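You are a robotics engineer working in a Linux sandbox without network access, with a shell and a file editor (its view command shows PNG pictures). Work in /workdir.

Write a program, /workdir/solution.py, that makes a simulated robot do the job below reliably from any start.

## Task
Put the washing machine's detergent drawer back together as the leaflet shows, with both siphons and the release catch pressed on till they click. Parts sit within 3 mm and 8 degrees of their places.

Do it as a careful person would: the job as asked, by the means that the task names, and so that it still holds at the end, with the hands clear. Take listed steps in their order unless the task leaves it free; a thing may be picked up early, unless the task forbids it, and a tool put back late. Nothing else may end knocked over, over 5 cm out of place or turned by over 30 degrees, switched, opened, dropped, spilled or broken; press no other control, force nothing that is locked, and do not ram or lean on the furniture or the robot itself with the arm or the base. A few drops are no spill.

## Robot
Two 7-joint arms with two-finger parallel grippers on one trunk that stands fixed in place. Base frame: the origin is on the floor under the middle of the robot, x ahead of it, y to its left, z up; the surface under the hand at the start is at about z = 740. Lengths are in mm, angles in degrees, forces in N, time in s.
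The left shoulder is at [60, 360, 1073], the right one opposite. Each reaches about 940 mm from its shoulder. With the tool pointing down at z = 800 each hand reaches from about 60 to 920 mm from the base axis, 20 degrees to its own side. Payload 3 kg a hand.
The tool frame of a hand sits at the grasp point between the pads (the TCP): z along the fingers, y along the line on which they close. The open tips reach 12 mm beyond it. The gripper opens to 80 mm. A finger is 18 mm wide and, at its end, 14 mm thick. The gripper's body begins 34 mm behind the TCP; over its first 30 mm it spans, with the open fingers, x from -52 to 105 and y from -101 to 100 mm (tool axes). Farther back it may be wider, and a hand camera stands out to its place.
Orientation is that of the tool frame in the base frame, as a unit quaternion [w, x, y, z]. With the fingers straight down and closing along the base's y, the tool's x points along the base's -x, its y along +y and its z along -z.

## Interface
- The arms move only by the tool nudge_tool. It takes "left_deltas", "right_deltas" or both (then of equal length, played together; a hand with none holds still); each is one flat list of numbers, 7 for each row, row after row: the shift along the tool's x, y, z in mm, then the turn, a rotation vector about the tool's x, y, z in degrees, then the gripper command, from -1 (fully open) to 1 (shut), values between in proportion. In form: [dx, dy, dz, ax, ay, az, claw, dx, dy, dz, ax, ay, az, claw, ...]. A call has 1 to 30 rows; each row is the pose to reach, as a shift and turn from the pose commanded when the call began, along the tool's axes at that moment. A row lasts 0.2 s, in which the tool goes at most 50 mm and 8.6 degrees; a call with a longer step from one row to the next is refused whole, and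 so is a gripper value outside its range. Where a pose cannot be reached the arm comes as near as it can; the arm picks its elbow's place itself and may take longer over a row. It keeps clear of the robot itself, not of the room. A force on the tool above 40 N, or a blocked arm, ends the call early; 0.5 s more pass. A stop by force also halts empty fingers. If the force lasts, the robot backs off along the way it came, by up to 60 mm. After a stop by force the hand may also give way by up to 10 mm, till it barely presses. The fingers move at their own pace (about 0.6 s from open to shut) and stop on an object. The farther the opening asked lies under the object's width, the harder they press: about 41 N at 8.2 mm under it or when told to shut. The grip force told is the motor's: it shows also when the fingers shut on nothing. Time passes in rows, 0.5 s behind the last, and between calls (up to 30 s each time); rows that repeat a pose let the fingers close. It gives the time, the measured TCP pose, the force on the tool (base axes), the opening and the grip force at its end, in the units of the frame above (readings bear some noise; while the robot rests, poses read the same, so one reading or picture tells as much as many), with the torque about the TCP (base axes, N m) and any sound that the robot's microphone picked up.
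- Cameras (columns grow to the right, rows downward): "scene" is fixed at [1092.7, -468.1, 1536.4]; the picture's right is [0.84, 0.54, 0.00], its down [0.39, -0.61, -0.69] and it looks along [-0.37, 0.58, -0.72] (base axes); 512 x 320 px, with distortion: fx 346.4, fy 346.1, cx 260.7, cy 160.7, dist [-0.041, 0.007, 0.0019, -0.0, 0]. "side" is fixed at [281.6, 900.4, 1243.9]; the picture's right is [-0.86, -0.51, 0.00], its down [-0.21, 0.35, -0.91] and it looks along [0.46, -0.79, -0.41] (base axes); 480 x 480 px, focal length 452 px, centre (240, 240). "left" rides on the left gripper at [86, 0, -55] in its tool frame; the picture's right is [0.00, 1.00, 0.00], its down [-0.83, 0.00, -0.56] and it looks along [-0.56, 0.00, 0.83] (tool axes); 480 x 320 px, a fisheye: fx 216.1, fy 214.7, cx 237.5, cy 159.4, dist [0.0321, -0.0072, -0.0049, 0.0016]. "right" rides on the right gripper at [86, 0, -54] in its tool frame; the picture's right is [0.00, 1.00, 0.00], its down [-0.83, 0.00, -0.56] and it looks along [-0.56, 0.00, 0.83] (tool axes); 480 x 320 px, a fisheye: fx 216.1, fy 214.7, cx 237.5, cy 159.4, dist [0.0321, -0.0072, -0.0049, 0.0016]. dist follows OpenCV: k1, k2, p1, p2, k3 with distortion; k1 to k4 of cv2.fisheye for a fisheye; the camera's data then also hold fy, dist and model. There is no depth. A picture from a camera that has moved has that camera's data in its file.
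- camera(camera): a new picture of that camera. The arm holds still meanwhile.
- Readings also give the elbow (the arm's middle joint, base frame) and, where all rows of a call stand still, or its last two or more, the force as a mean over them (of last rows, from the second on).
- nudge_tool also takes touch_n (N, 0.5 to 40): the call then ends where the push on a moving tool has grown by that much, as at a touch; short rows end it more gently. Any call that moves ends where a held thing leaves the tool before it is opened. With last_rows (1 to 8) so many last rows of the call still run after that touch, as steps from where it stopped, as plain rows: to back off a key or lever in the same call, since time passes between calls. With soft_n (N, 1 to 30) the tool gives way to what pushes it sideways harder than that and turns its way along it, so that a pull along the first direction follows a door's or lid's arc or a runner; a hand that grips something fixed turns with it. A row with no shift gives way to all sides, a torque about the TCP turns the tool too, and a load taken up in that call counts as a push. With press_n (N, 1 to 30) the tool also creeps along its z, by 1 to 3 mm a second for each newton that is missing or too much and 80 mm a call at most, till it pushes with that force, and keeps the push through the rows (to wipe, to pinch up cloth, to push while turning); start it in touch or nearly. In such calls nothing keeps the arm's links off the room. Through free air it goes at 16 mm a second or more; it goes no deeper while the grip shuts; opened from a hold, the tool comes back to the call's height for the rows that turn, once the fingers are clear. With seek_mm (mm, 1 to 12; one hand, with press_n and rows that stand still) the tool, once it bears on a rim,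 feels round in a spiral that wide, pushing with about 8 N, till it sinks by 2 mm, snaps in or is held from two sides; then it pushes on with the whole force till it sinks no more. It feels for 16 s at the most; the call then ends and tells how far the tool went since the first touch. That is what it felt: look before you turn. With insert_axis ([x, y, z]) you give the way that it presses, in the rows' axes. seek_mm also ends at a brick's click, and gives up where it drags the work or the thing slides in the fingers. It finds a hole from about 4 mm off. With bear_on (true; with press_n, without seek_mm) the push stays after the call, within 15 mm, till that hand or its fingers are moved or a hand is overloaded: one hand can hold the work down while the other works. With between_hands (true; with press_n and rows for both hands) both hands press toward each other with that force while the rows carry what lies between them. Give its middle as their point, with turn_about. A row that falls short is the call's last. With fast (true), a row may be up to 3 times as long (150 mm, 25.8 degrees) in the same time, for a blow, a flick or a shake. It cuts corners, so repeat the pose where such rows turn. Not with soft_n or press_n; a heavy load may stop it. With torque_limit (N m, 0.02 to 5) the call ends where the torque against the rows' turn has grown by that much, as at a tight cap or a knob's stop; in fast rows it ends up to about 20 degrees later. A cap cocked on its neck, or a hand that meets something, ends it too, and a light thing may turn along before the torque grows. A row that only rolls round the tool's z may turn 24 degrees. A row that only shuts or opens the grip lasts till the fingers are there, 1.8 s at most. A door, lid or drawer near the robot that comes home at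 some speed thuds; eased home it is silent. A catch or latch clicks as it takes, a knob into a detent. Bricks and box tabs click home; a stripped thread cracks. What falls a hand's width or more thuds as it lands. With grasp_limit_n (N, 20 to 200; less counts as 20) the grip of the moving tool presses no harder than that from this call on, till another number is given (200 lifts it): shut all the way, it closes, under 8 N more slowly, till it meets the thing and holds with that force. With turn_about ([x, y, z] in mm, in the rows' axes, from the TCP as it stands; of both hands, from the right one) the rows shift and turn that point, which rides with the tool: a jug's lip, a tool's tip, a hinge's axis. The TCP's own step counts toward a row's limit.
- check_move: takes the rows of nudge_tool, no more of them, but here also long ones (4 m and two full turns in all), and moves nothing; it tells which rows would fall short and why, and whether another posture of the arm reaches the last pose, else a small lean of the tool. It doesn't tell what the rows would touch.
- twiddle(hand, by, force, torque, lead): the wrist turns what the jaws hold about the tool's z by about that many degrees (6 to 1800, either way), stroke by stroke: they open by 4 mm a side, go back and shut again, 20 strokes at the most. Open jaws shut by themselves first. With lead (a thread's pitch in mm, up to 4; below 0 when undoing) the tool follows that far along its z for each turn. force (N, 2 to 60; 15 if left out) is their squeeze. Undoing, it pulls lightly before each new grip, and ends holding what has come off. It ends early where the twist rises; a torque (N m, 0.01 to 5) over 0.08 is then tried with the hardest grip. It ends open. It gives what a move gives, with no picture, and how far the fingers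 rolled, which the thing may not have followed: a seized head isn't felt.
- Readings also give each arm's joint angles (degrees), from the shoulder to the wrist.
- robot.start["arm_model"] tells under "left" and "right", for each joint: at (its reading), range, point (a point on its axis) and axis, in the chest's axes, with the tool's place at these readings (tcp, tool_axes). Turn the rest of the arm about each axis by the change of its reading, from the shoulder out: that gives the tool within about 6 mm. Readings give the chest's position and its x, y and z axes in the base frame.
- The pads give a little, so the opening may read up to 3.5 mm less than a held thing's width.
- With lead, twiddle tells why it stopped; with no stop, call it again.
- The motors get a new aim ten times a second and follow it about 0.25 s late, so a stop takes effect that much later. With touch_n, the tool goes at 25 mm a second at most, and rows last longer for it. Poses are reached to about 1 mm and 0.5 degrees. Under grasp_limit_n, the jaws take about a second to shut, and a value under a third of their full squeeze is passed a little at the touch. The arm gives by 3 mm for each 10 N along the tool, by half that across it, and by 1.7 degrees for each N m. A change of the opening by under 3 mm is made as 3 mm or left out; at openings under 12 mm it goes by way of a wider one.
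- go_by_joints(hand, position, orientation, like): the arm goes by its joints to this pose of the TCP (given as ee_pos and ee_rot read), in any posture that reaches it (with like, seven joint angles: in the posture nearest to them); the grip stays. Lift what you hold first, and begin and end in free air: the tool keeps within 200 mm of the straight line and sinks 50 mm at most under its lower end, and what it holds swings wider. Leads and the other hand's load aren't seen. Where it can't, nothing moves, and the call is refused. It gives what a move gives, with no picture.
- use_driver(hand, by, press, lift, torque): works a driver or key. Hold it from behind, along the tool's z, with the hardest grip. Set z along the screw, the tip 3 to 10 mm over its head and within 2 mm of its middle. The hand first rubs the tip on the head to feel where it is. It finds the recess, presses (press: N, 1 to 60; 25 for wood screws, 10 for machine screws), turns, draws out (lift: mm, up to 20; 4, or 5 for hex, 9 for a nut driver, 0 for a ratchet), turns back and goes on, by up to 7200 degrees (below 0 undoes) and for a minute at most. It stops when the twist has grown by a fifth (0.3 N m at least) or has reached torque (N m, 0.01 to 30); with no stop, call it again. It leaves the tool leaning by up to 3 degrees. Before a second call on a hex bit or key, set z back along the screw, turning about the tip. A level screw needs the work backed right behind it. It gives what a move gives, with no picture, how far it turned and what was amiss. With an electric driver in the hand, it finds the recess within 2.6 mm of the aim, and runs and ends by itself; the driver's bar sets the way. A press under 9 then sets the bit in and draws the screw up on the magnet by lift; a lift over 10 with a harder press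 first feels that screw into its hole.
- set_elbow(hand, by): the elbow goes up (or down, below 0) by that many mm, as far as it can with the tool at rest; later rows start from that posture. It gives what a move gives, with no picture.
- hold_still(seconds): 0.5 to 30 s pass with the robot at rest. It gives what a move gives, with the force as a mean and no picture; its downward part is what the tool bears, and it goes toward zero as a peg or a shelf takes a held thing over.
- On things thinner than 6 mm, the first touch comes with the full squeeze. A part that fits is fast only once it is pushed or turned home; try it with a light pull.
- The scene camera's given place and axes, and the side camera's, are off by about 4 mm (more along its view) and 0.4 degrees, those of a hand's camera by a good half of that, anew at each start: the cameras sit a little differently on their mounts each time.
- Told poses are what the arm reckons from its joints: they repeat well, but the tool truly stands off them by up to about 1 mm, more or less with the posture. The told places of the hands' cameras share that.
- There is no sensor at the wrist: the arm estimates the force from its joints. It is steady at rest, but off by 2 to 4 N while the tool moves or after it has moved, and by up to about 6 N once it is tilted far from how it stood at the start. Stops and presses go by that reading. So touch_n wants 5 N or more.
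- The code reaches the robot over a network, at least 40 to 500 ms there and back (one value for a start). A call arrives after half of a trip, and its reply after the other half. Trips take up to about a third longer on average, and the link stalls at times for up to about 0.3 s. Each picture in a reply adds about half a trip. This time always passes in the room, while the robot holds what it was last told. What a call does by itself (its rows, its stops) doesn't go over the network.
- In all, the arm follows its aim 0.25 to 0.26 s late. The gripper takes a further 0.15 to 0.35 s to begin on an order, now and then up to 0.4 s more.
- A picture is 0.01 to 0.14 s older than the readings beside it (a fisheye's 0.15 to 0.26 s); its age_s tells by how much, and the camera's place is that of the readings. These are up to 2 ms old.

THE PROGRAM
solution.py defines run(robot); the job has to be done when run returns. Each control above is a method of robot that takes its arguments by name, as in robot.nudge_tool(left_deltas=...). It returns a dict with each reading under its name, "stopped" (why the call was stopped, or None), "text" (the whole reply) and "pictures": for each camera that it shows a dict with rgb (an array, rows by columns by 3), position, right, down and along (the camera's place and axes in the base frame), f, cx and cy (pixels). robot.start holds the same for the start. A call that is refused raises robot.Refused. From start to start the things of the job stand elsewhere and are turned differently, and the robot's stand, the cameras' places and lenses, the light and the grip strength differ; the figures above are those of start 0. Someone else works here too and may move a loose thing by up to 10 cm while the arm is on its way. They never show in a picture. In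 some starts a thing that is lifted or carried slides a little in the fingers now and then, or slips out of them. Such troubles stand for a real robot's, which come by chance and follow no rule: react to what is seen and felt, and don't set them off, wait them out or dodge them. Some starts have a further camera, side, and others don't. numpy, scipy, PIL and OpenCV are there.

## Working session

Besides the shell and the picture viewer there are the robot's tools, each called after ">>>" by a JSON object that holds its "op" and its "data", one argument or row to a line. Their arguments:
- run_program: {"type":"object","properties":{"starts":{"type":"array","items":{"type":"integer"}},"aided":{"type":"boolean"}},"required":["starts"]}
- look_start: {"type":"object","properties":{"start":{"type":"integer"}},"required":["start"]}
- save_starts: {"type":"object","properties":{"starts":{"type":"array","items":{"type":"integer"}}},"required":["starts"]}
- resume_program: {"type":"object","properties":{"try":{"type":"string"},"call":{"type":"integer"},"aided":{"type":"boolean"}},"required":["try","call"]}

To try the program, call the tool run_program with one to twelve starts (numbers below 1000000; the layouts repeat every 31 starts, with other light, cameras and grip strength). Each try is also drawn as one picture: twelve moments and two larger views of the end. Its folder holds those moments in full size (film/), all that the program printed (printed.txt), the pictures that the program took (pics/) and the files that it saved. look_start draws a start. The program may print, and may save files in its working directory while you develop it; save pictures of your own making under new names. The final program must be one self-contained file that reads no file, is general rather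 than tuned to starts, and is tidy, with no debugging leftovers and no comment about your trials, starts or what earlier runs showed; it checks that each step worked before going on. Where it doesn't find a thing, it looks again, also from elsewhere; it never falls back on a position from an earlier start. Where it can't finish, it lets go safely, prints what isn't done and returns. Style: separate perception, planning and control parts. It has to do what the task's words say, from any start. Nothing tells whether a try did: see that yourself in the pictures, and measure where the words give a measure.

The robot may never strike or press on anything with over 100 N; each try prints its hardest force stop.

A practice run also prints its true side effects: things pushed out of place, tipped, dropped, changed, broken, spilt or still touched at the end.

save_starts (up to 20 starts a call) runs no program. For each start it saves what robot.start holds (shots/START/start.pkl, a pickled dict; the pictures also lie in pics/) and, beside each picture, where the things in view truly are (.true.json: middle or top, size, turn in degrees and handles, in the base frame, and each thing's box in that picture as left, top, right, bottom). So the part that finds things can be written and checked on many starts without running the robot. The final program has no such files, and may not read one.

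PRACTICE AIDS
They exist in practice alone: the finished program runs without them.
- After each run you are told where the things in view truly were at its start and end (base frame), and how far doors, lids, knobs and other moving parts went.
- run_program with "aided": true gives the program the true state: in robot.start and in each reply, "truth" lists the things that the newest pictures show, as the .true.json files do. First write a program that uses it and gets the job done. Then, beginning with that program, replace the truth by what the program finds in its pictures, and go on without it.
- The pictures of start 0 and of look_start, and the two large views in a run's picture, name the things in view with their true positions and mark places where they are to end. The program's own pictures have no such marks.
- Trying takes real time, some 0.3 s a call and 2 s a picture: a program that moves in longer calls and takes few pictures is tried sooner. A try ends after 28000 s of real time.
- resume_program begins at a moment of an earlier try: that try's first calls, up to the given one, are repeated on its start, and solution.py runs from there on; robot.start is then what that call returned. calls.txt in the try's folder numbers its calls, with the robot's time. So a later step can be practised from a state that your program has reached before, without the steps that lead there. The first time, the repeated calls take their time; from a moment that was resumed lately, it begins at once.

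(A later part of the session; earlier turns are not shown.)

```bash
cd /workdir && cat src/20_perception.py src/25_search.py
```

```text
# ======================================================================================
# Perception
# ======================================================================================

class Unknown:
    """A pose that is being estimated: base @ twist(delta) @ tail, where delta has the spread sigma."""

    def __init__(self, base, sigma, tail=np.eye(4), shape=None):
        self.base, self.sigma, self.tail, self.shape = base, np.array(sigma, float), tail, shape
        self.delta = np.zeros(6)
        self.support = self.count = 0
        self.spread = self.sigma

    @property
    def quality(self):
        """The part of the shape's visible edges that the last fit found in the pictures."""
        return self.support / (self.count + 5)

    @property
    def pivot(self):
        return self.base @ twist(self.delta)

    @property
    def pose(self):
        return self.pivot @ self.tail


def told_pose(picture):
    axes = Rotation.from_matrix(np.column_stack([picture[k] for k in ("right", "down", "along")]))
    return frame(axes.as_matrix(), picture["position"])


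class Camera:
    """A hand's camera: its told and its estimated place on the tool, and how the table's colour looks to it."""

    def __init__(self, told):
        self.told = told
        self.mount = Unknown(np.eye(4), (3, 3, 3, 0.3, 0.3, 0.3), told)
        self.table_tints = []

    def calibrate(self, views):
        """Finds the camera's place from the open fingers, which alone stay sharp in the mean of its views."""
        mean = np.mean([view.rgb for view in views], 0).astype(np.uint8)
        blend, starts = View({**views[0].picture, "rgb": mean}, Camera(self.told), []), []
        for offset in itertools.product(range(-4, 5, 2), range(-4, 5, 2), range(-8, 9, 4)):
            starts.append(Unknown(blend.own.base, self.mount.sigma, shape=OPEN_FINGERS))
            starts[-1].delta[:3] = self.told[:3, :3] @ offset
            fit(starts[-1:], [blend], spans=(5, 3, 2, 1.5))
        fingers = max(starts, key=lambda start: start.quality)
        LAST.append((fingers.quality, fingers.delta.round(2)))
        if fingers.quality > 0.45:
            self.mount = Unknown(inverse(twist(fingers.delta)), (0.1, 0.1, 0.1, 0.12, 0.2, 0.2), self.told)


class View:
    """A picture of a hand's fisheye camera."""
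    FIELD = np.radians(61)
    ARM_ERROR = (1, 1, 1, 0.1, 0.1, 0.1)
    # By how many pixels blur and shading may make a thing's whole contour seem wider or narrower.
    HALO = 0.6
    # Log ratios of red to green and of blue to green, less those of the table.
    # Glare and shade make wood, yellow and orange run into one another.
    TINTS = {"table": {(0, 0)}, "pale": {(-0.21, 0.24)}, "sky": {(-0.48, 0.39)}, "blue": {(-0.85, 0.68)},
             "green": {(-0.72, -0.28)}, "purple": {(0.18, 0.72)}, "wood": {(0.09, -0.3), (0.13, -0.5)},
             "warm": {(0.13, -0.5), (0.02, -0.9), (0.33, -0.8)}}

    def __init__(self, picture, camera, limbs):
        self.own = Unknown(told_pose(picture) @ inverse(camera.told), self.ARM_ERROR)
        self.picture, self.camera, self.limbs, self.rgb = picture, camera, limbs, picture["rgb"]
        self.focal = np.array([picture["f"], picture["fy"]])
        self.centre = np.array([picture["cx"], picture["cy"]])
        self.lens = np.r_[np.array(picture["dist"])[::-1], 1]
        smooth = cv2.GaussianBlur(self.rgb.astype(np.float32) / 255, (0, 0), 0.6)
        self.lab = cv2.cvtColor(smooth, cv2.COLOR_RGB2Lab)
        logs = np.log(smooth + 0.03)
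        self.tints = logs[..., ::2] - logs[..., 1:2]
        self._shares = None
        self._note_table_tint()

    def _note_table_tint(self):
        points = level_grid((700, 0, TABLE), (250, 450), 20).reshape(-1, 3)
        tints = sample(self.tints, self.project(points[None])[0])[0][self.sees(points)]
        brown = tints[tints[:, 0] - tints[:, 1] > 0.25]
        if len(brown) > 100:
            self.camera.table_tints.append(np.median(brown, 0))

    def share(self, tint):
        """For each pixel, how likely it is to show that tint rather than another."""
        if self._shares is None:
            tints = self.tints - np.median(self.camera.table_tints or [(0.22, -0.3)], 0).astype(np.float32)
            shades = list(set.union(*self.TINTS.values()))
            merits = np.array([-((tints - np.float32(shade)) ** 2).sum(2) / 0.025 for shade in shades])
            weights = np.exp(merits - merits.max(0))
            shares = dict(zip(shades, 255 * weights / weights.sum(0)))
            self._shares = {name: sum(shares[shade] for shade in own).astype(np.uint8) for name, own in self.TINTS.items()}
        return self._shares[tint]

    @property
    def eye(self):
        return self.pose[:3, 3]

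    @property
    def pose(self):
        return self.own.pose @ self.camera.mount.pose

    def project(self, points):
        """The pixels of points, and whether they lie in the picture."""
        local = apply(inverse(self.pose), points)
        radius = np.hypot(local[..., 0], local[..., 1]) + 1e-9
        angle = np.arctan2(radius, local[..., 2])
        pixels = self.centre + self.focal * local[..., :2] * (angle * np.polyval(self.lens, angle ** 2) / radius)[..., None]
        inside = (pixels > 3) & (pixels < np.array(self.rgb.shape[1::-1]) - 4)
        return pixels, (angle < self.FIELD) & inside.all(-1)

    def sees(self, points, others=(), margin=1.5):
        """Which points are in the picture and hidden neither by the robot nor by the other solids."""
        seen = self.project(points)[1]
        seen[seen] = unhidden(points[seen], self.eye, (*self.limbs, *others), margin)
        return seen

    def find_edges(self, points, tangent, across, span):
        """How many pixels across each model edge the picture's edge lies, and how clear it is."""
        scale = np.linalg.norm(points - self.eye, axis=1, keepdims=True) / self.focal[0]
        pixel, normal, side = self.project(np.stack([points, points + across * scale, points + tangent * scale]))[0]
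        steps = np.arange(-span - 1, span + 1.01, 0.5)
        lines = pixel[:, None] + steps[:, None] * (normal - pixel)[:, None]
        profile = sum(sample(self.lab, lines + k * (side - pixel)[:, None]) for k in (-1, 0, 1)) / 3
        slope = np.linalg.norm(profile[:, 2:] - profile[:, :-2], axis=2)
        left, peak, right = slope[:, :-2], slope[:, 1:-1], slope[:, 2:]
        merit = np.sqrt(peak) * np.exp(-(steps[2:-2] / span) ** 2) * ((peak > left) & (peak >= right))
        rows, best = np.arange(len(points)), merit.argmax(1)
        left, peak, right = left[rows, best], peak[rows, best], right[rows, best]
        offset = steps[2:-2][best] + 0.25 * np.clip((right - left) / (2 * peak - left - right + 1e-6), -1, 1)
        return offset, (merit.max(1) > 0) * peak ** 2 / (peak ** 2 + 3.0 ** 2), scale


def sample(image, pixels):
    return cv2.remap(image, pixels.astype(np.float32), None, cv2.INTER_LINEAR, borderMode=cv2.BORDER_REPLICATE)


def level_grid(centre, half, cell):
    """A level grid of points around centre; x grows with the column and y with the row."""
    columns, rows = (np.arange(-n, n + 1) * cell for n in np.round(np.broadcast_to(half, 2) / cell).astype(int))
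    return np.stack([*np.meshgrid(columns, rows), np.zeros((len(rows), len(columns)))], -1) + centre


def edge_terms(body, view, others, span):
    """The offsets of a body's visible edges in a view, their clarity, and their derivatives by both poses."""
    pose = body.pose
    points, tangent, across, contour, index = body.shape.outline(apply(inverse(pose), view.eye))
    points, tangent, across = apply(pose, points), tangent @ pose[:3, :3].T, across @ pose[:3, :3].T
    seen = view.sees(points, others)
    if not seen.any():
        return None
    points, tangent, across = points[seen], tangent[seen], across[seen]
    offset, clarity, scale = view.find_edges(points, tangent, across, span)
    clarity *= np.where(contour[seen] | (body.shape.edges[index[seen], 12] == 0), 1, 0.15)

    def derivative(about):
        moment = np.radians(np.cross(points - about[:3, 3], across))
        return np.c_[across @ about[:3, :3], moment @ about[:3, :3]] / scale
    return offset, clarity, derivative(body.pivot), -derivative(view.own.pivot), index[seen], contour[seen]


def fit(bodies, views, others=(), spans=(5, 4, 3, 2, 1.5, 1.5), cameras=()):
    """Moves the bodies, and the given unknowns of the views' cameras, till the models' edges meet the pictures'."""
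    unknowns = [*bodies, *cameras]
    slot = {id(u): slice(6 * k, 6 * k + 6) for k, u in enumerate(unknowns)}
    prior = np.concatenate([u.sigma for u in unknowns]) ** -2
    for span in spans:
        matrix, pull = np.diag(prior), -prior * np.concatenate([u.delta for u in unknowns])
        for body in bodies:
            body.support = body.count = 0
            around = [*others, *((b.shape, b.pose) for b in bodies if b is not body)]
            for view in views:
                terms = edge_terms(body, view, around, span)
                if terms is None:
                    continue
                offset, clarity, by_body, by_camera, _, contour = terms
                jacobian = np.zeros((len(offset), len(prior)))
                for unknown, block in ((body, by_body), (view.own, by_camera), (view.camera.mount, by_camera)):
                    if id(unknown) in slot:
                        jacobian[:, slot[id(unknown)]] = block
                rest = offset
                for _ in range(2):
                    weights = clarity / (1 + (rest / (0.5 * span)) ** 2) ** 2
                    halo = weights * contour / (weights @ contour + View.HALO ** -2)
                    rest = offset - contour * (halo @ offset).clip(-View.HALO, View.HALO)
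                weighted = jacobian.T * weights
                weighted -= np.outer(weighted @ contour, halo)
                matrix += weighted @ jacobian
                pull += weighted @ offset
                body.support += clarity @ np.exp(-rest ** 2)
                body.count += len(offset)
        covariance = np.linalg.inv(matrix)
        step = covariance @ pull
        for unknown in unknowns:
            unknown.delta = unknown.delta + step[slot[id(unknown)]]
            unknown.spread = np.sqrt(np.diag(covariance)[slot[id(unknown)]])


class Patch:
    """A level piece of the room as one view shows it: how far each cell speaks for a tint or against it.

    others are (shape, pose, tint) of known things. Cells on those of a like tint or of none say nothing,
    and cells on the rest say nothing against it."""
    NEUTRAL = 0.4

    def __init__(self, view, tint, centre, half, cell, others):
        self.eye, self.centre, self.cell = view.eye, np.asarray(centre, float), cell
        grid = level_grid(centre, half, cell)
        self.size = grid.shape[:2]
        coarse = cv2.resize(grid, None, fx=1 / 3, fy=1 / 3, interpolation=cv2.INTER_AREA)
        distance, height = np.linalg.norm(self.eye - coarse, axis=2), self.eye[2] - self.centre[2]
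        seen = view.sees(coarse.reshape(-1, 3), margin=4).reshape(distance.shape) & (height > 0.27 * distance)
        weight = seen * (height / 250 * (250 / distance) ** 3).clip(0, 1.5)
        self.weight = cv2.resize(weight.astype(np.float32), self.size[::-1])
        self.value = sample(view.share(tint), view.project(grid)[0]) / np.float32(255) - self.NEUTRAL
        for shape, pose, other in others:
            if np.linalg.norm(apply(pose, shape.middle) - centre) < shape.radius + np.max(half) * 1.5 + 100:
                covered = cv2.dilate(self.silhouette(shape, pose, self.size), np.ones((3, 3), np.uint8)) > 0
                alike = other is None or not View.TINTS[tint].isdisjoint(View.TINTS[other])
                self.weight[covered & ((self.value < 0) | alike)] = 0

    def silhouette(self, shape, pose, size):
        mask = np.zeros(size, np.uint8)
        for hull in shape.hulls:
            rays = apply(pose, hull) - self.eye
            points = self.eye + rays * (self.centre[2] - self.eye[2]) / np.minimum(rays[:, 2:], -5)
            cells = (points - self.centre)[:, :2] / self.cell + (np.array(size[::-1]) - 1) / 2
            cv2.fillConvexPoly(mask, cv2.convexHull(np.round(cells.clip(-3000, 3000) * 8).astype(np.int32)), 1, shift=3)
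        return mask


@dataclass
class Guess:
    """A pose of a thing, with the evidence of its tint, how much more of that tint its silhouette shows
    than the margin around it, and the part of its edges that the pictures show."""
    pose: np.ndarray
    evidence: float
    contrast: float = 0.0
    edges: float = 0.0

    @property
    def merit(self):
        return self.evidence * (self.edges + 0.02) ** 2

    @property
    def sound(self):
        return self.contrast > 0.25 and self.edges > 0.3


def patches_around(thing, pose, reach, views, others):
    """What the views show within reach of a thing, with the cells' size and how many of them the thing may cover."""
    shape, corners = thing.shape, apply(pose, thing.shape.corners)
    cell = max(1.2, shape.radius / 35)
    half = int((shape.radius + np.ptp(corners[:, 2])) / cell)
    patches = [Patch(view, thing.tint, apply(pose, shape.middle), (half + np.ceil(reach / cell)) * cell, cell, others)
               for view in views if view.project(corners)[1].any()]
    return patches, cell, 2 * half + 1


def slide(thing, poses, reach, views, others):
    """For each of some poses with nearly the same middle, the best guess within reach of it on its level."""
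    patches, cell, size = patches_around(thing, poses[0], reach, views, others)
    guesses = []
    for pose in poses:
        evidence = np.zeros((1, 1))
        for patch in patches:
            mask = patch.silhouette(thing.shape, pose, (size, size)).astype(np.float32)
            evidence = evidence + cv2.matchTemplate(patch.value * patch.weight, mask, cv2.TM_CCORR) * cell ** 2
        row, column = (np.array(np.unravel_index(evidence.argmax(), evidence.shape)) - len(evidence) // 2) * cell
        guesses.append(Guess(shift(column, row, 0) @ pose, evidence.max()))
    return guesses


def appraise(thing, pose, views, others):
    """How well the views' tints agree with a thing at pose."""
    patches, cell, _ = patches_around(thing, pose, 8, views, others)
    sums = np.zeros((2, 2))
    for patch in patches:
        outside = cv2.distanceTransform(1 - patch.silhouette(thing.shape, pose, patch.size), cv2.DIST_L2, 3)
        for k, cells in enumerate((outside == 0, (outside > 2) & (outside < 7))):
            sums[k] += patch.weight[cells] @ (patch.value[cells] + Patch.NEUTRAL), patch.weight[cells].sum()
    inner, outer = sums[:, 0] / (sums[:, 1] + 5)
    return Guess(pose, (sums[0, 0] - Patch.NEUTRAL * sums[0, 1]) * cell ** 2, inner - outer)


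def poll(tint, low, high, height, views, others, cell):
    """A level grid between the corners low and high, and how far the views agree that each point shows the tint."""
    centre, half = (*np.add(low, high) / 2, height), np.abs(np.subtract(high, low)) / 2 + cell
    patches = [Patch(view, tint, centre, half, cell, others) for view in views]
    return level_grid(centre, half, cell), sum(p.value * p.weight for p in patches) / (sum(p.weight for p in patches) + 0.1)


def table_top(views):
    """The near right and the far left corner of the table."""
    grid, votes = poll("table", (280, -950), (1100, 950), TABLE, views, [], 10)
    xs, ys = grid[0, :, 0], grid[:, 0, 1]
    off_x = xs[np.percentile(votes[np.abs(ys) < 400], 70, axis=0) < 0.1]
    off_y = ys[np.percentile(votes[:, (xs > 440) & (xs < 900)], 65, axis=1) < 0.1]
    return (np.array([off_x[off_x < 500].max(initial=xs[0]), off_y[off_y < -400].max(initial=ys[0])]),
            np.array([xs[-1], off_y[off_y > 400].min(initial=ys[-1])]))


def blobs(thing, low, high, views, others, count):
    """The places between the corners low and high where the views agree best on the thing's tint."""
    cell, places = 6, []
    grid, votes = poll(thing.tint, low, high, TABLE + min(thing.shape.middle[2], 30), views, others, cell)
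    votes = cv2.GaussianBlur(np.maximum(votes, -0.1), (0, 0), 0.25 * thing.shape.radius / cell)
    while len(places) < count and votes.max() > 0.02:
        places.append(grid[np.unravel_index(votes.argmax(), votes.shape)])
        votes[np.linalg.norm(grid - places[-1], axis=2) < thing.shape.radius + 15] = -1
    return places


def best_views(views, place, count=3):
    """The views that show the surroundings of a place best."""
    points = place + 25 * circle(8)
    return sorted(views, key=lambda view: np.linalg.norm(view.eye - place) / (view.sees(points).mean() + 0.01))[:count]


def spun(pose, shape, angle):
    """The pose turned about the vertical through the shape's middle."""
    middle = apply(pose, shape.middle)
    return shift(middle) @ turn(Z, angle) @ shift(-middle) @ pose


def on_level(shape, pose, play=5.0, tilt=0.2):
    """The unknown pose of a thing that rests about at pose."""
    pivot = shift(apply(pose, shape.middle))
    return Unknown(pivot, (play, play, max(0.8, 2 * tilt), tilt, tilt, play), inverse(pivot) @ pose, shape)


def upright(pose):
    """The nearest pose that stands level on the table."""
    return shift(*pose[:2, 3], TABLE) @ turn(Z, heading(pose[:3, 0]))


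def polish(thing, pose, views, others, play=5.0):
    """The guess that comes of fitting the thing's edges, beginning at pose."""
    body = on_level(thing.shape, pose, play)
    fit([body], views, others, spans=(6, 5, 4, 3, 2, 1.5, 1.5))
    guess = appraise(thing, body.pose, views, others)
    guess.edges = body.quality
    return guess


def bore_side(pose, view, others):
    """Above zero where the view shows a siphon's bore at its bottom, below zero where at its top.

    An end has the bore if a small disc on it is darker than the ring around that, on nearly all sides."""
    side = 1 if apply(inverse(pose), view.eye)[2] < 0 else -1
    end = (0, 0, SIPHON.size[2] * (side < 0))
    offset = view.eye - apply(pose, end)
    facing = -side * unit(offset) @ pose[:3, 2]
    if facing < 0.5 or view.sees(apply(pose, end + 7 * circle(16)), others).mean() < 0.9:
        return 0.0
    centres = level_grid(end, 1.5, 0.75).reshape(-1, 1, 3)
    inner, outer = (sample(view.lab, view.project(apply(pose, centres + r * circle(16)))[0])[..., 0] for r in (4, 7))
    step = np.percentile((outer - inner) / (outer + 5), 30, axis=1).max()
    LAST.append(("bore", side, facing, np.linalg.norm(offset), step))
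    return side * np.clip(step / 0.14 - 1, -1, 1) * min(1, facing * 250 / np.linalg.norm(offset)) ** 3


def refine(thing, pose, reach, views, others):
    """The best guess for a thing that lies within reach of pose and is turned by a few degrees at most."""
    guesses = slide(thing, [spun(pose, thing.shape, angle) for angle in range(-9, 10, 3)], reach, views, others)
    return polish(thing, max(guesses, key=lambda guess: guess.evidence).pose, views, others)


def search(thing, place, views, others):
    """The best guess for a thing that rests near place, in any of its ways."""
    shape, guesses = thing.shape, []
    for k, rest in enumerate(thing.rests):
        pose = shift(*place[:2], TABLE + (0 if thing.stands or k else SLOT_FLOOR)) @ rest
        span = 360 / thing.fold if abs(rest[2, 2]) > 0.999 else 360
        found = slide(thing, [spun(pose, shape, a) for a in np.arange(0, span, 12)], 0.6 * shape.radius + 8, views, others)
        best = int(np.argmax([guess.evidence for guess in found]))
        guesses += [found[best], found[best - len(found) // 2]] if span == 360 else [found[best]]
    most = max(guess.evidence for guess in guesses)
    results = [refine(thing, guess.pose, 0.1 * shape.radius + 3, views, others) for guess in guesses if guess.evidence > 0.7 * most]
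    return max(results, key=lambda guess: guess.merit, default=None)
```

```bash
cd /workdir && cat src/27_scene.py src/30_kinematics.py
```

```text
class Scene:
    """What is known about the things on the table; a thing's pose is None while it is lost."""

    def __init__(self):
        self.shell, self.parts, self.block, self.leaflet = catalogue()
        self.things = [self.shell, *sorted([*self.parts, self.block], key=lambda t: (t.tint == "pale", -t.shape.radius))]
        self.seated = {}
        self.low, self.high = np.array([420.0, -750.0]), np.array([1100.0, 750.0])

    @property
    def due(self):
        """The part whose turn it is."""
        return next((part for part in self.parts if part not in self.seated), None)

    def load(self, thing):
        """The thing and what goes along with it."""
        return [thing, *(self.seated if thing is self.shell else ())]

    @staticmethod
    def rests_on(thing, other):
        """Whether a thing's middle is over or within the other."""
        offset = apply(inverse(other.pose), thing.middle) - other.shape.middle
        return np.all(np.abs(offset[:2]) < other.shape.size[:2] / 2)

    def solids(self, *without):
        """The shape, pose and tint of each known thing."""
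        solids = [(t.shape, t.pose, t.tint) for t in self.things if t.pose is not None and t not in without]
        if self.leaflet.pose is not None:
            solids += [(LEAFLET_BOARD, self.leaflet.pose @ LEAFLET_LEAN, None), (LEAFLET_FOOT, self.leaflet.pose, None)]
        return solids

    def backdrop(self, *without):
        """The solids, the coloured discs in the shell and the floor around the table."""
        (x, right), left = self.low + 10, self.high[1] - 10
        floor = Shape([(x - 150, x, right, left, -1, 0), (x - 150, 1200, right - 150, right, -1, 0), (x - 150, 1200, left, left + 150, -1, 0)])
        others = [*self.solids(*without), (floor, shift(0, 0, TABLE), None)]
        if self.shell.pose is not None and self.shell not in without:
            others += [(DISC, self.shell.pose @ part.seat, part.tint) for part in self.parts if part.shape is SIPHON]
        return others

    def put(self, thing, pose):
        """Notes a thing's pose; the shell takes its seated parts along."""
        thing.pose = pose
        if thing is self.shell:
            for part, seat in self.seated.items():
                part.pose = None if pose is None else pose @ seat

    def chart(self, views):
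        """Finds the table's edges, the leaflet and all the things, and how the cameras sit on their mounts."""
        cameras = list(dict.fromkeys(view.camera for view in views))
        for camera in cameras:
            camera.calibrate([view for view in views if view.camera is camera])
        self.low, self.high = table_top(views)
        guesses = [guess for y in (-260, 0, 260) for guess in
                   slide(self.leaflet, [shift(970, y, TABLE) @ turn(Z, a) for a in range(-21, 22, 3)], 130, views, [])]
        face = on_level(LEAFLET_FACE, max(guesses, key=lambda guess: guess.evidence).pose @ LEAFLET_LEAN, play=15)
        fit([face], views, spans=(14, 12, 10, 8, 6, 4, 3, 2))
        self.leaflet.pose = face.pose @ inverse(LEAFLET_LEAN)
        for things in (self.things[:2], self.things[2:]):
            for thing in things:
                self.locate(thing, views)
            known = [thing for thing in self.things if thing.pose is not None]
            bodies = [on_level(thing.shape, thing.pose) for thing in known]
            fit([face, *bodies], views, spans=(5, 4, 3, 2, 1.5),
                cameras=[*(view.own for view in views), *(camera.mount for camera in cameras)])
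            self.leaflet.pose = face.pose @ inverse(LEAFLET_LEAN)
            for thing, body in zip(known, bodies):
                thing.pose = body.pose

    def locate(self, thing, views, centre=None, reach=140):
        """Looks for a thing in the views, around centre or on the whole table. Returns whether it was found."""
        low, high = self.low + 15, self.high - 15
        if centre is not None:
            low, high = np.maximum(low, centre[:2] - reach), np.minimum(high, centre[:2] + reach)
        others, guesses = self.backdrop(thing), []
        for place in blobs(thing, low, high, views, others, 3):
            guess = search(thing, place, best_views(views, place), others)
            LAST.append(guess)
            if guess and guess.sound:
                guesses.append(guess)
                if guess.edges > 0.45:
                    break
        if guesses:
            self.put(thing, max(guesses, key=lambda guess: guess.merit).pose)
            thing.facing = 0.0
        return bool(guesses)

    def track(self, thing, view):
        """Renews a thing's pose from a close view. Returns whether that shows it about where it was."""
        others = self.backdrop(thing)
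        guess, moved = polish(thing, thing.pose, [view], others, play=1.5), refine(thing, thing.pose, 20, [view], others)
        LAST.extend([guess, moved])
        if moved.sound and moved.edges > guess.edges + 0.12:
            guess = moved
        if guess.edges < 0.27:
            return False
        self.put(thing, guess.pose)
        if thing.reversal is not None:
            thing.facing += bore_side(thing.pose, view, others)
            if thing.facing < 0:
                thing.pose, thing.facing = thing.pose @ thing.reversal, -thing.facing
        return True

    def gauge(self, hold, tool, views):
        """Measures how a thing sits in the hand from its own camera's view and, given a second view, where the shell is.

        Returns whether they show clearly."""
        thing, with_shell = hold.thing, len(views) > 1
        others = self.solids(thing, *([self.shell] if with_shell else []))
        bodies = [on_level(SHELL, upright(self.shell.pose))] if with_shell else []
        cameras = [view.own for view in views[1:]]
        if with_shell:
            fit(bodies, views, [*others, (thing.shape, tool @ hold.grasp)], spans=(8, 6, 4))
            fit(bodies, views, [*others, (thing.shape, tool @ hold.grasp)], spans=(4, 3, 2), cameras=cameras)
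        around = [*others, *((body.shape, body.pose) for body in bodies)]

        def attempt(side, drop, play):
            slid = inverse(tool) @ shift(side * np.cross(Z, tool[:3, 1]) - drop * Z) @ tool
            body = Unknown(tool, (play, 0.3, play, 0.5, play + 0.5, 0.5), slid @ hold.grasp, thing.shape)
            fit([body], views, around, spans=(3 + play / 2, 3, 2, 1.5))
            return body
        held = attempt(0, 0, 1)
        slides = [attempt(side, drop, 4) for side in ((0,) if held.quality > 0.45 else (0, -5, 5)) for drop in range(-3, 16, 3)]
        slid = max(slides, key=lambda body: body.quality)
        LAST.append((held.quality, slid.quality))
        bodies.insert(0, slid if slid.quality > held.quality + 0.06 else held)
        fit(bodies, views, others, spans=(2, 1.5, 1.5, 1.2), cameras=cameras)
        LAST.append([(round(b.quality, 2), b.count, b.delta.round(1), b.spread.round(1)) for b in bodies] + [c.delta.round(1) for c in cameras])
        if min(body.quality for body in bodies) < 0.25:
            return False
        hold.grasp, thing.pose = inverse(tool) @ bodies[0].pose, bodies[0].pose
        if with_shell:
            self.put(self.shell, bodies[1].pose)
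        return True

    def misfit(self, part, seat, views):
        """How far a released part is from its seat, in mm and degrees; None if the views don't show it near there."""
        shell, others = on_level(SHELL, upright(self.shell.pose)), self.solids(part, self.shell)
        cameras = [view.own for view in views[1:]]
        fit([shell], views, [*others, (part.shape, self.shell.pose @ seat)], spans=(6, 4, 3, 2), cameras=cameras)
        starts = [on_level(part.shape, raised(shell.pose @ seat, height), 1, 1) for height in np.arange(0, part.entry + 3, 3.5)]
        for start in starts:
            fit([start], views, [*others, (SHELL, shell.pose)], spans=(3, 2, 1.5))
        body = max(starts, key=lambda start: start.quality + 0.06 * (start is starts[0]))
        fit([body, shell], views, others, spans=(2, 1.5, 1.5), cameras=cameras)
        LAST.append([round(b.quality, 2) for b in starts])
        LAST.append([(round(b.quality, 2), b.count, b.delta.round(1), b.spread.round(1)) for b in (body, shell)])
        if min(body.quality, shell.quality) < 0.25:
            return None
        self.put(self.shell, shell.pose)
        part.pose = body.pose
        return apart(shell.pose @ seat @ shift(part.shape.middle), body.pose @ shift(part.shape.middle))


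LAST=[]
# ======================================================================================
# Planning
# ======================================================================================

HAND_GAPS = np.array([1.2] * FINGER_BOXES + [3.5] * 5 + [8.0] * 2)
LINK_GAP = 15.0


class Setback(Exception):
    """A step did not work out; the job looks again and plans anew."""


class Arm:
    """The kinematics of one arm, for many joint vectors or poses at a time."""
    RELAXED = np.array([0, 10, 0, 115, 0, 55, 0.0])
    STIFFNESS = np.array([0.05, 0, 1, 0, 0.25, 0, 0])
    STRETCHED = 26.0

    def __init__(self, model, chest):
        self.reference, self.limits = np.array(model["at"]), np.array(model["range"])
        self.points, self.axes = apply(chest, model["point"]), unit(model["axis"]) @ chest[:3, :3].T
        self.tool = chest @ frame(Rotation.from_matrix(np.transpose(model["tool_axes"])).as_matrix(), model["tcp"])
        self.shoulder, elbow, wrist = self.points[[1, 3, 5]]

        def link(index, start, end, side, half_width, half_depth):
            along = unit(end - start)
            side = unit(side - along * (side @ along))
            pose = frame(np.column_stack([along, side, np.cross(along, side)]), (start + end) / 2)
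            half = np.linalg.norm(end - start) / 2
            return index, pose, Shape([(-half, half, -half_width, half_width, -half_depth, half_depth)])
        forearm, offset = unit(wrist - elbow), unit(np.cross(self.axes[5], self.axes[6]))
        offset *= np.sign(offset @ (self.points[6] - wrist))
        self.links = [link(2, self.shoulder, elbow + 60 * unit(elbow - self.shoulder), self.axes[3], 110, 75),
                      link(4, elbow - 60 * forearm, wrist + 50 * forearm, self.axes[5], 115, 55),
                      link(5, wrist - 45 * offset, wrist + 135 * offset, self.axes[5], 55, 65)]

    def chain(self, joints):
        """How each link has moved from the reference posture, as an array (n, 7, 4, 4)."""
        turns = np.radians(np.atleast_2d(joints) - self.reference)[..., None] * self.axes
        moves = np.tile(np.eye(4), (*turns.shape[:2], 1, 1))
        moves[..., :3, :3] = Rotation.from_rotvec(turns.reshape(-1, 3)).as_matrix().reshape(-1, 7, 3, 3)
        moves[..., :3, 3] = self.points - np.einsum("nkij,kj->nki", moves[..., :3, :3], self.points)
        for k in range(1, 7):
            moves[:, k] = moves[:, k - 1] @ moves[:, k]
        return moves

    def forward(self, joints):
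        return self.chain(joints)[:, 6] @ self.tool

    def solids(self, joints):
        """The links' shapes, each with its pose or poses."""
        moves = self.chain(joints).reshape(*np.shape(joints), 4, 4)
        return [(shape, moves[..., k, :, :] @ pose) for k, pose, shape in self.links]

    def _guess(self, poses):
        joints = np.tile(self.RELAXED, (len(poses), 1))
        joints[:, 0] = self.axes[0, 2] * heading((poses[:, :3, 3] - 150 * poses[:, :3, 2] - self.shoulder).T)
        change = self.forward(joints)[:, :3, :3].transpose(0, 2, 1) @ poses[:, :3, :3]
        roll = heading((change[:, 0, 0] + change[:, 1, 1], change[:, 1, 0] - change[:, 0, 1]))
        middle = self.limits[6].mean()
        joints[:, 6] = middle + wrap(roll * np.sign(self.axes[6] @ self.tool[:3, 2]) - middle)
        return joints

    def solve(self, poses, seeds=None, margin=8, relaxed=True):
        """Joint angles for tool poses, relaxed or near the seeds, and which poses they reach with a margin to their limits."""
        joints = self._guess(poses) if seeds is None else np.array(seeds, float)
        low, high = self.limits.T + [[margin], [-margin]]
        low[3] = self.STRETCHED + margin
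        for iteration in range(24):
            moves = self.chain(joints)
            tool = moves[:, 6] @ self.tool
            axes = np.einsum("nkij,kj->nki", moves[..., :3, :3], self.axes)
            points = np.einsum("nkij,kj->nki", moves[..., :3, :3], self.points) + moves[..., :3, 3]
            jacobian = np.concatenate([np.cross(axes, tool[:, None, :3, 3] - points) / 300, axes], 2)
            turned = Rotation.from_matrix(poses[:, :3, :3] @ tool[:, :3, :3].transpose(0, 2, 1)).as_rotvec()
            error = np.c_[(poses[:, :3, 3] - tool[:, :3, 3]) / 300, turned]
            solver = jacobian @ np.linalg.inv(jacobian.transpose(0, 2, 1) @ jacobian + 1e-3 * np.eye(6))
            ease = np.radians(self.RELAXED - joints) * self.STIFFNESS * (relaxed and iteration < 16)
            step = ease + np.einsum("nki,ni->nk", solver, error - np.einsum("nki,nk->ni", jacobian, ease))
            step /= np.maximum(1, np.abs(step).max(1, keepdims=True) / 0.4)
            joints = np.clip(joints + np.degrees(step), low, high)
        return joints, np.linalg.norm(error, axis=1) < 0.004

    def discomfort(self, joints):
        """The cost of postures that are near a joint's limit, stretched out or twisted."""
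        room = np.minimum(joints - self.limits[:, 0], self.limits[:, 1] - joints)
        limits = np.exp((22 - room) / 9).sum(1)
        return limits + (np.maximum(65 - joints[:, 3], 0) / 22) ** 2 + (joints[:, 2] / 70) ** 2 + (joints[:, 4] / 100) ** 2
```

```bash
cd /workdir && cat src/40_planner.py
```

```text
@dataclass
class Hold:
    """A thing in a hand: grasp is its pose in the tool's frame."""
    hand: str
    thing: Thing
    grasp: np.ndarray
    width: float


@dataclass
class Way:
    """Where a thing goes next with one of some grasps: home to its seat, into a taker's hold, or else onto the table."""
    cost: float = np.inf
    index: int = None
    pose: np.ndarray = None
    home: bool = False
    taker: Hold = None


def slant(tools, widths):
    """The cost of each tool pose's tilt; infinite where the hand would touch the table."""
    tilt = np.degrees(np.arccos(np.clip(-tools[:, 2, 2], -1, 1)))
    free = tilt < 75
    free[free] = (hand_blocks(tools[free], np.broadcast_to(widths, len(tools))[free]).lowest() > TABLE + HAND_GAPS).all(1)
    return np.where(free, (tilt / 30) ** 2, np.inf)


def span(width, skew):
    """How far apart the fingers have to be around a pinch of that width if they stand askew to it."""
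    return (width + 20 * np.sqrt(1 - skew[1, 1] ** 2)) / skew[1, 1]


def lowest(costs, count):
    """The indices of the lowest finite costs."""
    return np.argsort(costs)[:min(count, np.isfinite(costs).sum())]


def cheapest(bounds, extra, slack=0.3, batch=120):
    """The least of bounds + extra(indices) and its index; extra is asked only where the bounds leave hope."""
    order = lowest(bounds, 25 * batch)
    best = np.inf, None
    for start in range(0, len(order), batch):
        chunk = order[start:start + batch]
        if bounds[chunk[0]] + slack >= best[0]:
            break
        costs = bounds[chunk] + extra(chunk)
        best = min(best, (costs.min(), chunk[costs.argmin()]), key=lambda pair: pair[0])
    return best


def as_blocks(solids):
    return Blocks.join([shape.blocks(pose) for shape, pose, *_ in solids])


def keeps_off(moving, fixed, margin):
    """Whether boxes on their way stay margin away from the fixed ones, or about as far as at the way's ends."""
    gaps = moving.gaps(fixed).min(1)
    return gaps.min() >= np.clip(min(gaps[0], gaps[-1]) - 2, 5, margin)


class Planner:
    """Chooses grasps, places, viewpoints and routes that the arms can reach without touching anything."""
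    RELAY, HANDOVER = 5.0, 20.0
    MEETINGS = np.array([shift(560, 0, 950) @ turn(Z, yaw) @ turn(X, roll) @ turn(Y, -pitch) @ DOWN
                         for yaw, roll, pitch in itertools.product((-30, 0, 30), (-20, 0, 20), (0, 30, 60))])
    LEVELS = np.array([0, 5, 25, 50, 75, 100, 130, 160, 200, 250])
    # Where no grasp is free, the hand may stand off one: its fingers turn the part as they close.
    SKEWS = ([np.eye(4)],
             [twist((x, 0, 0, lean, 0, slew)) for x, lean, slew in ((4, 0, 0), (-4, 0, 0), (0, 12, 0), (0, -12, 0), (0, 0, 12), (0, 0, -12))],
             [twist((x, 0, 0, lean, 0, slew)) for x in (-4, 0, 4) for lean, slew in ((22, 0), (-22, 0), (0, 24), (0, -24))])
    PARKING = {"left": shift(400, 430, 1040) @ DOWN, "right": shift(400, -430, 1040) @ DOWN}

    def __init__(self, rig, scene):
        self.rig, self.scene = rig, scene
        self.parked = {hand: as_blocks([(gripper(WIDEST), pose), *rig.arms[hand].solids(rig.arms[hand].solve(pose[None])[0][0])])
                       for hand, pose in self.PARKING.items()}
        self.shunned, self.ignored = {hand: [] for hand in HANDS}, []

    def obstacles(self, *without):
        """The things on the table, and a wall a little beyond either of its sides."""
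        walls = [(WALL, shift(0, edge + np.sign(edge) * (115 + WALL.size[1] / 2), 0)) for edge in (self.scene.low[1], self.scene.high[1])]
        return as_blocks([*self.scene.solids(*without, *self.ignored), *walls])

    def remoteness(self, hand, points):
        """The cost of working at points with an upright tool."""
        distance = np.linalg.norm(points[..., :2] - self.rig.arms[hand].shoulder[:2], axis=-1)
        return (np.maximum(distance - 660, 0) / 50) ** 2 + (np.maximum(420 - distance, 0) / 50) ** 2

    def strain(self, hand, tools, widths, obstacles, room=0.0):
        """The cost of each tool pose for crowding and for the arm's posture; infinite where it can't be taken."""
        arm, costs = self.rig.arms[hand], np.full(len(tools), np.inf)
        gaps = hand_blocks(tools, widths).gaps(obstacles) - HAND_GAPS - room
        index = np.flatnonzero(gaps.min(1) > 0)
        if len(index):
            joints, reached = arm.solve(tools[index])
            links = as_blocks(arm.solids(joints))
            reached &= np.minimum(links.gaps(obstacles), links.lowest() - TABLE).min(1) > LINK_GAP
            reached &= Blocks.join([links, gripper(WIDEST).blocks(tools[index])]).gaps(self.parked[opposite(hand)]).min(1) > 35
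            costs[index] = np.where(reached, arm.discomfort(joints) + 1.5 * np.exp(-gaps[index] / HAND_GAPS).max(1), np.inf)
        for pose in self.shunned[hand]:
            near = np.linalg.norm(tools[:, :2, 3] - pose[:2, 3], axis=1) < 30
            costs += 6 * (near & (np.linalg.norm(tools[:, :3, :3] - pose[:3, :3], axis=(1, 2)) < 0.6))
        return costs

    def efforts(self, thing, hand, pose, skew=np.eye(4)):
        """The cost of each of a thing's grasps while it is at pose, and the twin of that pose which gives it.

        The hand comes from above; skew is how it stands off the grasp, in its own frame."""
        grasps, obstacles = thing.grasps, self.obstacles(thing)
        tools = (pose @ np.array(thing.twins)[:, None] @ grasps.tools @ skew).reshape(-1, 4, 4)
        widths = np.tile(span(grasps.widths, skew), thing.fold)
        costs = np.where(widths <= WIDEST - 2 * PLAY, slant(tools, widths), np.inf)
        for height in (0, 10, 22):
            free = np.flatnonzero(np.isfinite(costs))
            gaps = hand_blocks(raised(tools[free], height), widths[free]).gaps(thing.shape.blocks(pose), 2)
            costs[free[gaps.min(1) < 0.5]] = np.inf
        free = np.isfinite(costs)
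        costs[free] += self.strain(hand, tools[free], widths[free], obstacles)
        costs = costs.reshape(thing.fold, -1)
        return costs.min(0), costs.argmin(0)

    def shell_places(self):
        """Places for the shell at which each part's hand reaches the seat, and their costs; the first is where it is."""
        scene, shell, here = self.scene, self.scene.shell, upright(self.scene.shell.pose)
        steps = np.array(list(itertools.product(np.arange(460, 761, 20), np.arange(-200, 201, 20), np.arange(-90, 91, 15))))
        steps = np.vstack([np.zeros(3), steps - (*here[:2, 3], 0)])

        def outline(share):
            poses = np.tile(here, (len(steps), 1, 1))
            poses[:, :3, :3] = Rotation.from_rotvec(share * steps[:, 2:] * Z, degrees=True).as_matrix() @ here[:3, :3]
            poses[:, :2, 3] += share * steps[:, :2]
            return poses, DRAWER.blocks(poses).gaps(self.obstacles(shell, *scene.seated), 90)[:, 0]
        poses, gaps = outline(1)
        front = (poses[:, 0, :3] @ DRAWER.corners.T).min(1) + poses[:, 0, 3]
        costs = np.where((gaps > 20) & (front > scene.low[0] + 10), ((90 - gaps) / 35) ** 2, np.inf)
        costs[0] = ((90 - gaps[0]) / 35) ** 2 - 3
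        costs += np.linalg.norm(steps / (150, 150, 90), axis=1)
        costs += 3 * (np.min([outline(share)[1] for share in (0.3, 0.55, 0.8)], 0) < np.minimum(15, gaps[0] - 1))
        for part in scene.parts:
            if part not in scene.seated:
                far = np.array([self.remoteness(hand, (poses @ part.seat)[:, :3, 3]) for hand in HANDS])
                own = np.argmin([self.remoteness(hand, part.middle) for hand in HANDS]) if part.pose is not None else 0
                costs += np.minimum(far[own], far.min(0) + self.RELAY) if part.stands else 2 * far[own]
        best = np.r_[0, 1 + np.argsort(costs[1:])[:60]]
        return poses[best], costs[best]

    def worth_moving_shell(self):
        return self.shell_places()[1].argmin() > 0

    def spots(self, part, hand, origin):
        """A few free places on the table at which the hand may put a part down, and their costs."""
        scene, radius = self.scene, part.shape.radius
        spots = level_grid((600, 0, TABLE), (160, 440), 20).reshape(-1, 3)
        spots = spots[((spots[:, :2] > scene.low + radius + 40) & (spots[:, :2] < scene.high - radius - 40)).all(1)]
        gaps = DISC.blocks(np.array([shift(spot) for spot in spots])).gaps(self.obstacles(part), 200)[:, 0] - radius
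        costs = np.where(gaps > 10, (np.maximum(120 - gaps, 0) / 55) ** 2, np.inf)
        costs += (np.linalg.norm(spots - origin, axis=1) + np.linalg.norm(spots - scene.shell.middle, axis=1)) / 400
        if part is not scene.due and scene.due.pose is not None:
            costs += (np.maximum(250 + radius - np.linalg.norm(spots - scene.due.middle, axis=1), 0) / 40) ** 2
        ranks, best = costs + self.remoteness(hand, spots), []
        for _ in range(4):
            best.append(ranks.argmin())
            ranks[np.linalg.norm(spots - spots[best[-1]], axis=1) < 110] = np.inf
        return spots[best], costs[best]

    def relays(self, part, hand, origin):
        """Poses on the table at which the hand may put a part down, and the cost of getting it from each to its seat."""
        grasps, obstacles = part.grasps, self.obstacles(part)
        rests = part.rests[0 if part.stands else 1:]
        resting = np.array([slant(raised(rest, TABLE) @ grasps.tools, grasps.widths) for rest in rests])
        seated = {h: 2 * self.efforts(part, h, self.scene.shell.pose @ part.seat)[0] for h in HANDS}
        left = (resting + np.min(list(seated.values()), 0) + grasps.costs).min(1) + self.RELAY
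        for _ in range(3):
            relayed = (resting + left[:, None]).min(0) + self.RELAY
            left = np.minimum(left, (resting + relayed + grasps.costs).min(1) + self.RELAY)
        spots, merits = self.spots(part, hand, origin)
        places = np.array([shift(spot) @ turn(Z, angle) for spot in spots for angle in range(0, 360, 30)])
        poses, costs = [], []
        for rest, slants in zip(rests, resting):
            onward = np.full(len(places), np.inf)
            for h in HANDS:
                totals = slants + grasps.costs + np.minimum(seated[h], relayed)
                best = np.argsort(totals)[:6]
                strains = self.strain(h, (places[:, None] @ rest @ grasps.tools[best]).reshape(-1, 4, 4),
                                      np.tile(grasps.widths[best], len(places)), obstacles)
                onward = np.minimum(onward, (strains.reshape(len(places), -1) + totals[best]).min(1))
            poses.append(places @ rest)
            costs.append(onward + np.repeat(merits, 12) + self.RELAY)
        return np.concatenate(poses), np.concatenate(costs)

    def _handover(self, part, hand, tools, widths, costs):
        """The cheapest way to pass a part in the air to the other hand, in a hold that gets it home."""
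        other, grasps, obstacles = opposite(hand), part.grasps, self.obstacles(part)
        seated = 2 * self.efforts(part, other, self.scene.shell.pose @ part.seat)[0] + grasps.costs
        best = lowest(seated, 240 // part.fold)
        takes = (np.array(part.twins)[:, None] @ grasps.tools[best]).reshape(-1, 4, 4)
        best, mine = np.tile(best, part.fold), lowest(costs, 120)

        def passage(tool, width):
            return Blocks.join([hand_blocks(tool @ shift(0, 0, -back), width) for back in (0, 15, 35)])
        taking = passage(takes, grasps.widths[best])
        gaps = np.array([taking.gaps(passage(tools[[k]], widths[k])[0], 12).min(1) for k in mine]).reshape(len(mine), -1)
        bounds = np.where(gaps > 2.5, costs[mine, None] + seated[best] + (12 - gaps) / 3, np.inf)
        bounds[:, taking.gaps(part.shape.blocks(np.eye(4)), 2).min(1) < 0.5] = np.inf
        pairs = np.unravel_index(lowest(bounds.ravel(), 120), bounds.shape)
        way = Way()
        for k, j, bound in zip(mine[pairs[0]], pairs[1], bounds[pairs] + self.HANDOVER):
            if bound + 1 > way.cost:
                break
            left, right = (tools[k], takes[j])[::1 if hand == "left" else -1]
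            across = unit(right[:3, 2] - left[:3, 2])
            side = unit(np.cross(across, left[:3, 2] + right[:3, 2] + 0.01 * left[:3, 0]))
            poses = self.MEETINGS @ inverse(frame(np.c_[side, across, np.cross(side, across)], (left + right)[:3, 3] / 2))
            totals = bound + self.strain(hand, poses @ tools[k], widths[k], obstacles, room=30)
            totals += self.strain(other, poses @ takes[j], grasps.widths[best[j]], obstacles, room=30)
            if totals.min() < way.cost:
                way = Way(totals.min(), k, poses[totals.argmin()], taker=Hold(other, part, inverse(takes[j]), grasps.widths[best[j]]))
        return way

    def _onward(self, thing, hand, tools, widths, costs, origin):
        """The cheapest way on for a thing that the hand holds with one of some grasps."""
        obstacles = self.obstacles(*self.scene.load(thing))

        def best_of(poses, remaining, weight=1, home=False):
            placed = (poses[:, None] @ tools).reshape(-1, 4, 4)
            each = np.tile(widths, len(poses))
            bounds = (remaining[:, None] + costs).ravel() + weight * slant(placed, each)
            cost, index = cheapest(bounds, lambda chunk: weight * self.strain(hand, placed[chunk], each[chunk], obstacles))
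            return Way() if index is None else Way(cost, index % len(tools), poses[index // len(tools)], home)
        if thing is self.scene.shell:
            poses, remaining = self.shell_places()
            return best_of(poses[1:], remaining[1:])
        if thing is not self.scene.due:
            return best_of(*self.relays(thing, hand, origin))
        ways = [best_of(self.scene.shell.pose @ thing.seat @ np.array(thing.twins), np.zeros(thing.fold), 2, True)]
        if ways[0].cost > costs.min() + self.RELAY + 2:
            ways.append(best_of(*self.relays(thing, hand, origin)))
        if min(way.cost for way in ways) > costs.min() + self.HANDOVER + 2:
            ways.append(self._handover(thing, hand, tools, widths, costs))
        return min(ways, key=lambda way: way.cost)

    def _best_grasp(self, thing, skews):
        grasps, best = thing.grasps, (np.inf, None)
        for hand in sorted(HANDS, key=lambda hand: self.remoteness(hand, thing.middle)):
            costs, twins = map(np.array, zip(*(self.efforts(thing, hand, thing.pose, skew) for skew in skews)))
            which, costs = costs.argmin(0), costs.min(0) + grasps.costs
            free = np.flatnonzero(costs < best[0])
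            if len(free):
                way = self._onward(thing, hand, grasps.tools[free], grasps.widths[free], costs[free], thing.middle)
                if way.cost < best[0]:
                    k = free[way.index]
                    best = way.cost, (Hold(hand, thing, inverse(grasps.tools[k]), grasps.widths[k]),
                                      thing.pose @ thing.twins[twins[which[k], k]], skews[which[k]])
        return best[1]

    def choose_grasp(self, thing):
        """The hold with which a thing gets to its place most easily, the twin of its pose that the hold refers to,
        and the hand's skew. None if it can't be taken."""
        return next(filter(None, (self._best_grasp(thing, skews) for skews in self.SKEWS)), None)

    def blocker(self, thing):
        """A neighbour that can be taken, and without which the thing could be."""
        scene = self.scene
        loose = [other for other in (*scene.parts, scene.shell) if other not in (thing, *scene.seated) and other.pose is not None]
        for other in sorted(loose, key=lambda other: (other is scene.shell, np.linalg.norm(other.middle - thing.middle))):
            if np.linalg.norm(other.middle - thing.middle) < other.shape.radius + 180 and not scene.rests_on(thing, other):
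                self.ignored = scene.load(other)
                freed, self.ignored = self.choose_grasp(thing), []
                if freed and self.choose_grasp(other):
                    return other
        raise Setback(f"no hand can take the {thing.name} to its place")

    def opening(self, hold, tool, skew):
        """The widest opening of up to 14 mm a side with which the fingers get around the thing."""
        widths = np.minimum(span(hold.width, skew) + np.array([17, 10, 5, 0]), WIDEST - 2 * PLAY)
        gaps = hand_blocks(np.array([tool] * len(widths)), widths).gaps(self.obstacles())[:, :FINGER_BOXES]
        return widths[((gaps > 3).all(1) | (widths == widths[-1])).argmax()] + 2 * PLAY

    def choose_way(self, hold):
        origin = self.rig.tool(hold.hand)[:3, 3]
        way = self._onward(hold.thing, hold.hand, inverse(hold.grasp)[None], np.array([hold.width]), np.zeros(1), origin)
        if way.pose is None:
            raise Setback(f"there is no place for the {hold.thing.name}")
        return way

    def viewpoints(self, hand, points, distances, elevations, solids=()):
        """Tool poses from which the hand's camera looks at the points, its eyes there, and a cost for each."""
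        target, tools, eyes, costs = points.mean(0), [], [], []
        other = self.rig.limbs(opposite(hand))
        solids = [*solids, *other]
        for distance, elevation, azimuth in itertools.product(distances, elevations, range(0, 360, 15)):
            camera = shift(target) @ turn(Z, azimuth) @ turn(X, -90 - elevation) @ HALF_TURN @ shift(0, 0, -distance)
            tools.append(camera @ inverse(self.rig.cameras[hand].told))
            eyes.append(camera[:3, 3])
            costs.append(distance / 100 + 6 * (1 - unhidden(points, eyes[-1], solids, 0).mean()))
        tools = np.array(tools)
        costs = np.array(costs) + 0.5 * slant(tools, WIDEST - 2 * PLAY)
        free = np.isfinite(costs)
        obstacles = Blocks.join([self.obstacles(), as_blocks(other)])
        costs[free] += 0.5 * self.strain(hand, tools[free], WIDEST - 2 * PLAY, obstacles, room=25)
        return tools, np.array(eyes), costs

    def _straight(self, hand, start, end, bow):
        """Tool poses and postures along a line that bows toward the shoulder, with the wrist kept from winding up."""
        arm = self.rig.arms[hand]
        first, last = self.rig.joints(hand), arm.solve(end[None])[0][0]
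        winding = np.unwrap(heading(np.array([start, *arm.forward(np.linspace(first, last, 24)), end])[:, :3, 1].T), period=360)
        spin, way = winding[-1] - winding[0], end[:3, 3] - start[:3, 3]
        lean = Rotation.from_matrix((turn(Z, -spin) @ end @ inverse(start))[:3, :3]).as_rotvec(degrees=True)
        shares = np.linspace(0, 1, 2 + int(max(np.linalg.norm(way) / 15, (abs(spin) + np.linalg.norm(lean)) / 5)))
        path = np.array([frame((turn(Z, s * spin) @ turn(lean, s) @ start)[:3, :3], start[:3, 3] + s * way) for s in shares])
        path[:, :2, 3] += bow * np.sin(np.pi * shares)[:, None] * unit(arm.shoulder[:2] - path[:, :2, 3].mean(0))
        joints, reached = arm.solve(path, first + shares[:, None] * (last - first), margin=2, relaxed=False)
        return path, joints, reached.all()

    def _swing(self, hand, start, end, goal):
        """Tool poses and postures on the way by the joints from start to end, from where the goal is reached at ease."""
        arm = self.rig.arms[hand]
        seeds = [self.rig.joints(hand), arm.solve(goal[None])[0][0]]
        ends, reached = arm.solve(np.array([start, end]), seeds, margin=2, relaxed=False)
        joints = np.linspace(*ends, 2 + int(np.ptp(ends, axis=0).max() / 3))
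        return arm.forward(joints), joints, reached.all()

    def routes(self, hand, goal, hold=None):
        """Clear ways to the goal that lead up, across and down, the best first.

        Each is given as the tool poses on the way across and, if the arm is to go by its joints, the posture at its end."""
        arm, start, heavy = self.rig.arms[hand], self.rig.tool(hand), hold and hold.thing is self.scene.shell
        things, other = self.obstacles(*(self.scene.load(hold.thing) if hold else [])), as_blocks(self.rig.limbs(opposite(hand)))
        hand_shape = gripper(max(self.rig.opening(hand), self.rig.asked[hand]))

        def load(path):
            return as_blocks([(hand_shape, path), *([(hold.thing.shape, path @ hold.grasp)] if hold else [])])
        distance, angle = apart(start, goal)
        bows = (0, 100, -100) if heavy else (0, None, 100) if distance < 150 and angle < 50 else (None, 0, 100, -100, 200)
        for bow, level in itertools.product(bows, min(start[2, 3], goal[2, 3]) + self.LEVELS):
            first, last = (raised(pose, max(0, level - pose[2, 3])) for pose in (start, goal))
            path, joints, reached = self._swing(hand, first, last, goal) if bow is None else self._straight(hand, first, last, bow)
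            moving, links = load(path), as_blocks(arm.solids(joints))
            if not reached or moving.lowest().min() < TABLE + (4 if heavy else 45 if bow is None else 20):
                continue
            if moving.gaps(things).min() < 40 if bow is None else not keeps_off(moving, things, 20):
                continue
            whole = np.concatenate([np.linspace(start, first, 8), path, np.linspace(last, goal, 8)])
            if keeps_off(load(whole), other, 25) and keeps_off(links, things, LINK_GAP) and keeps_off(links, other, 10):
                yield [first, *path[1:-1], last], joints[-1] if bow is None else None
```

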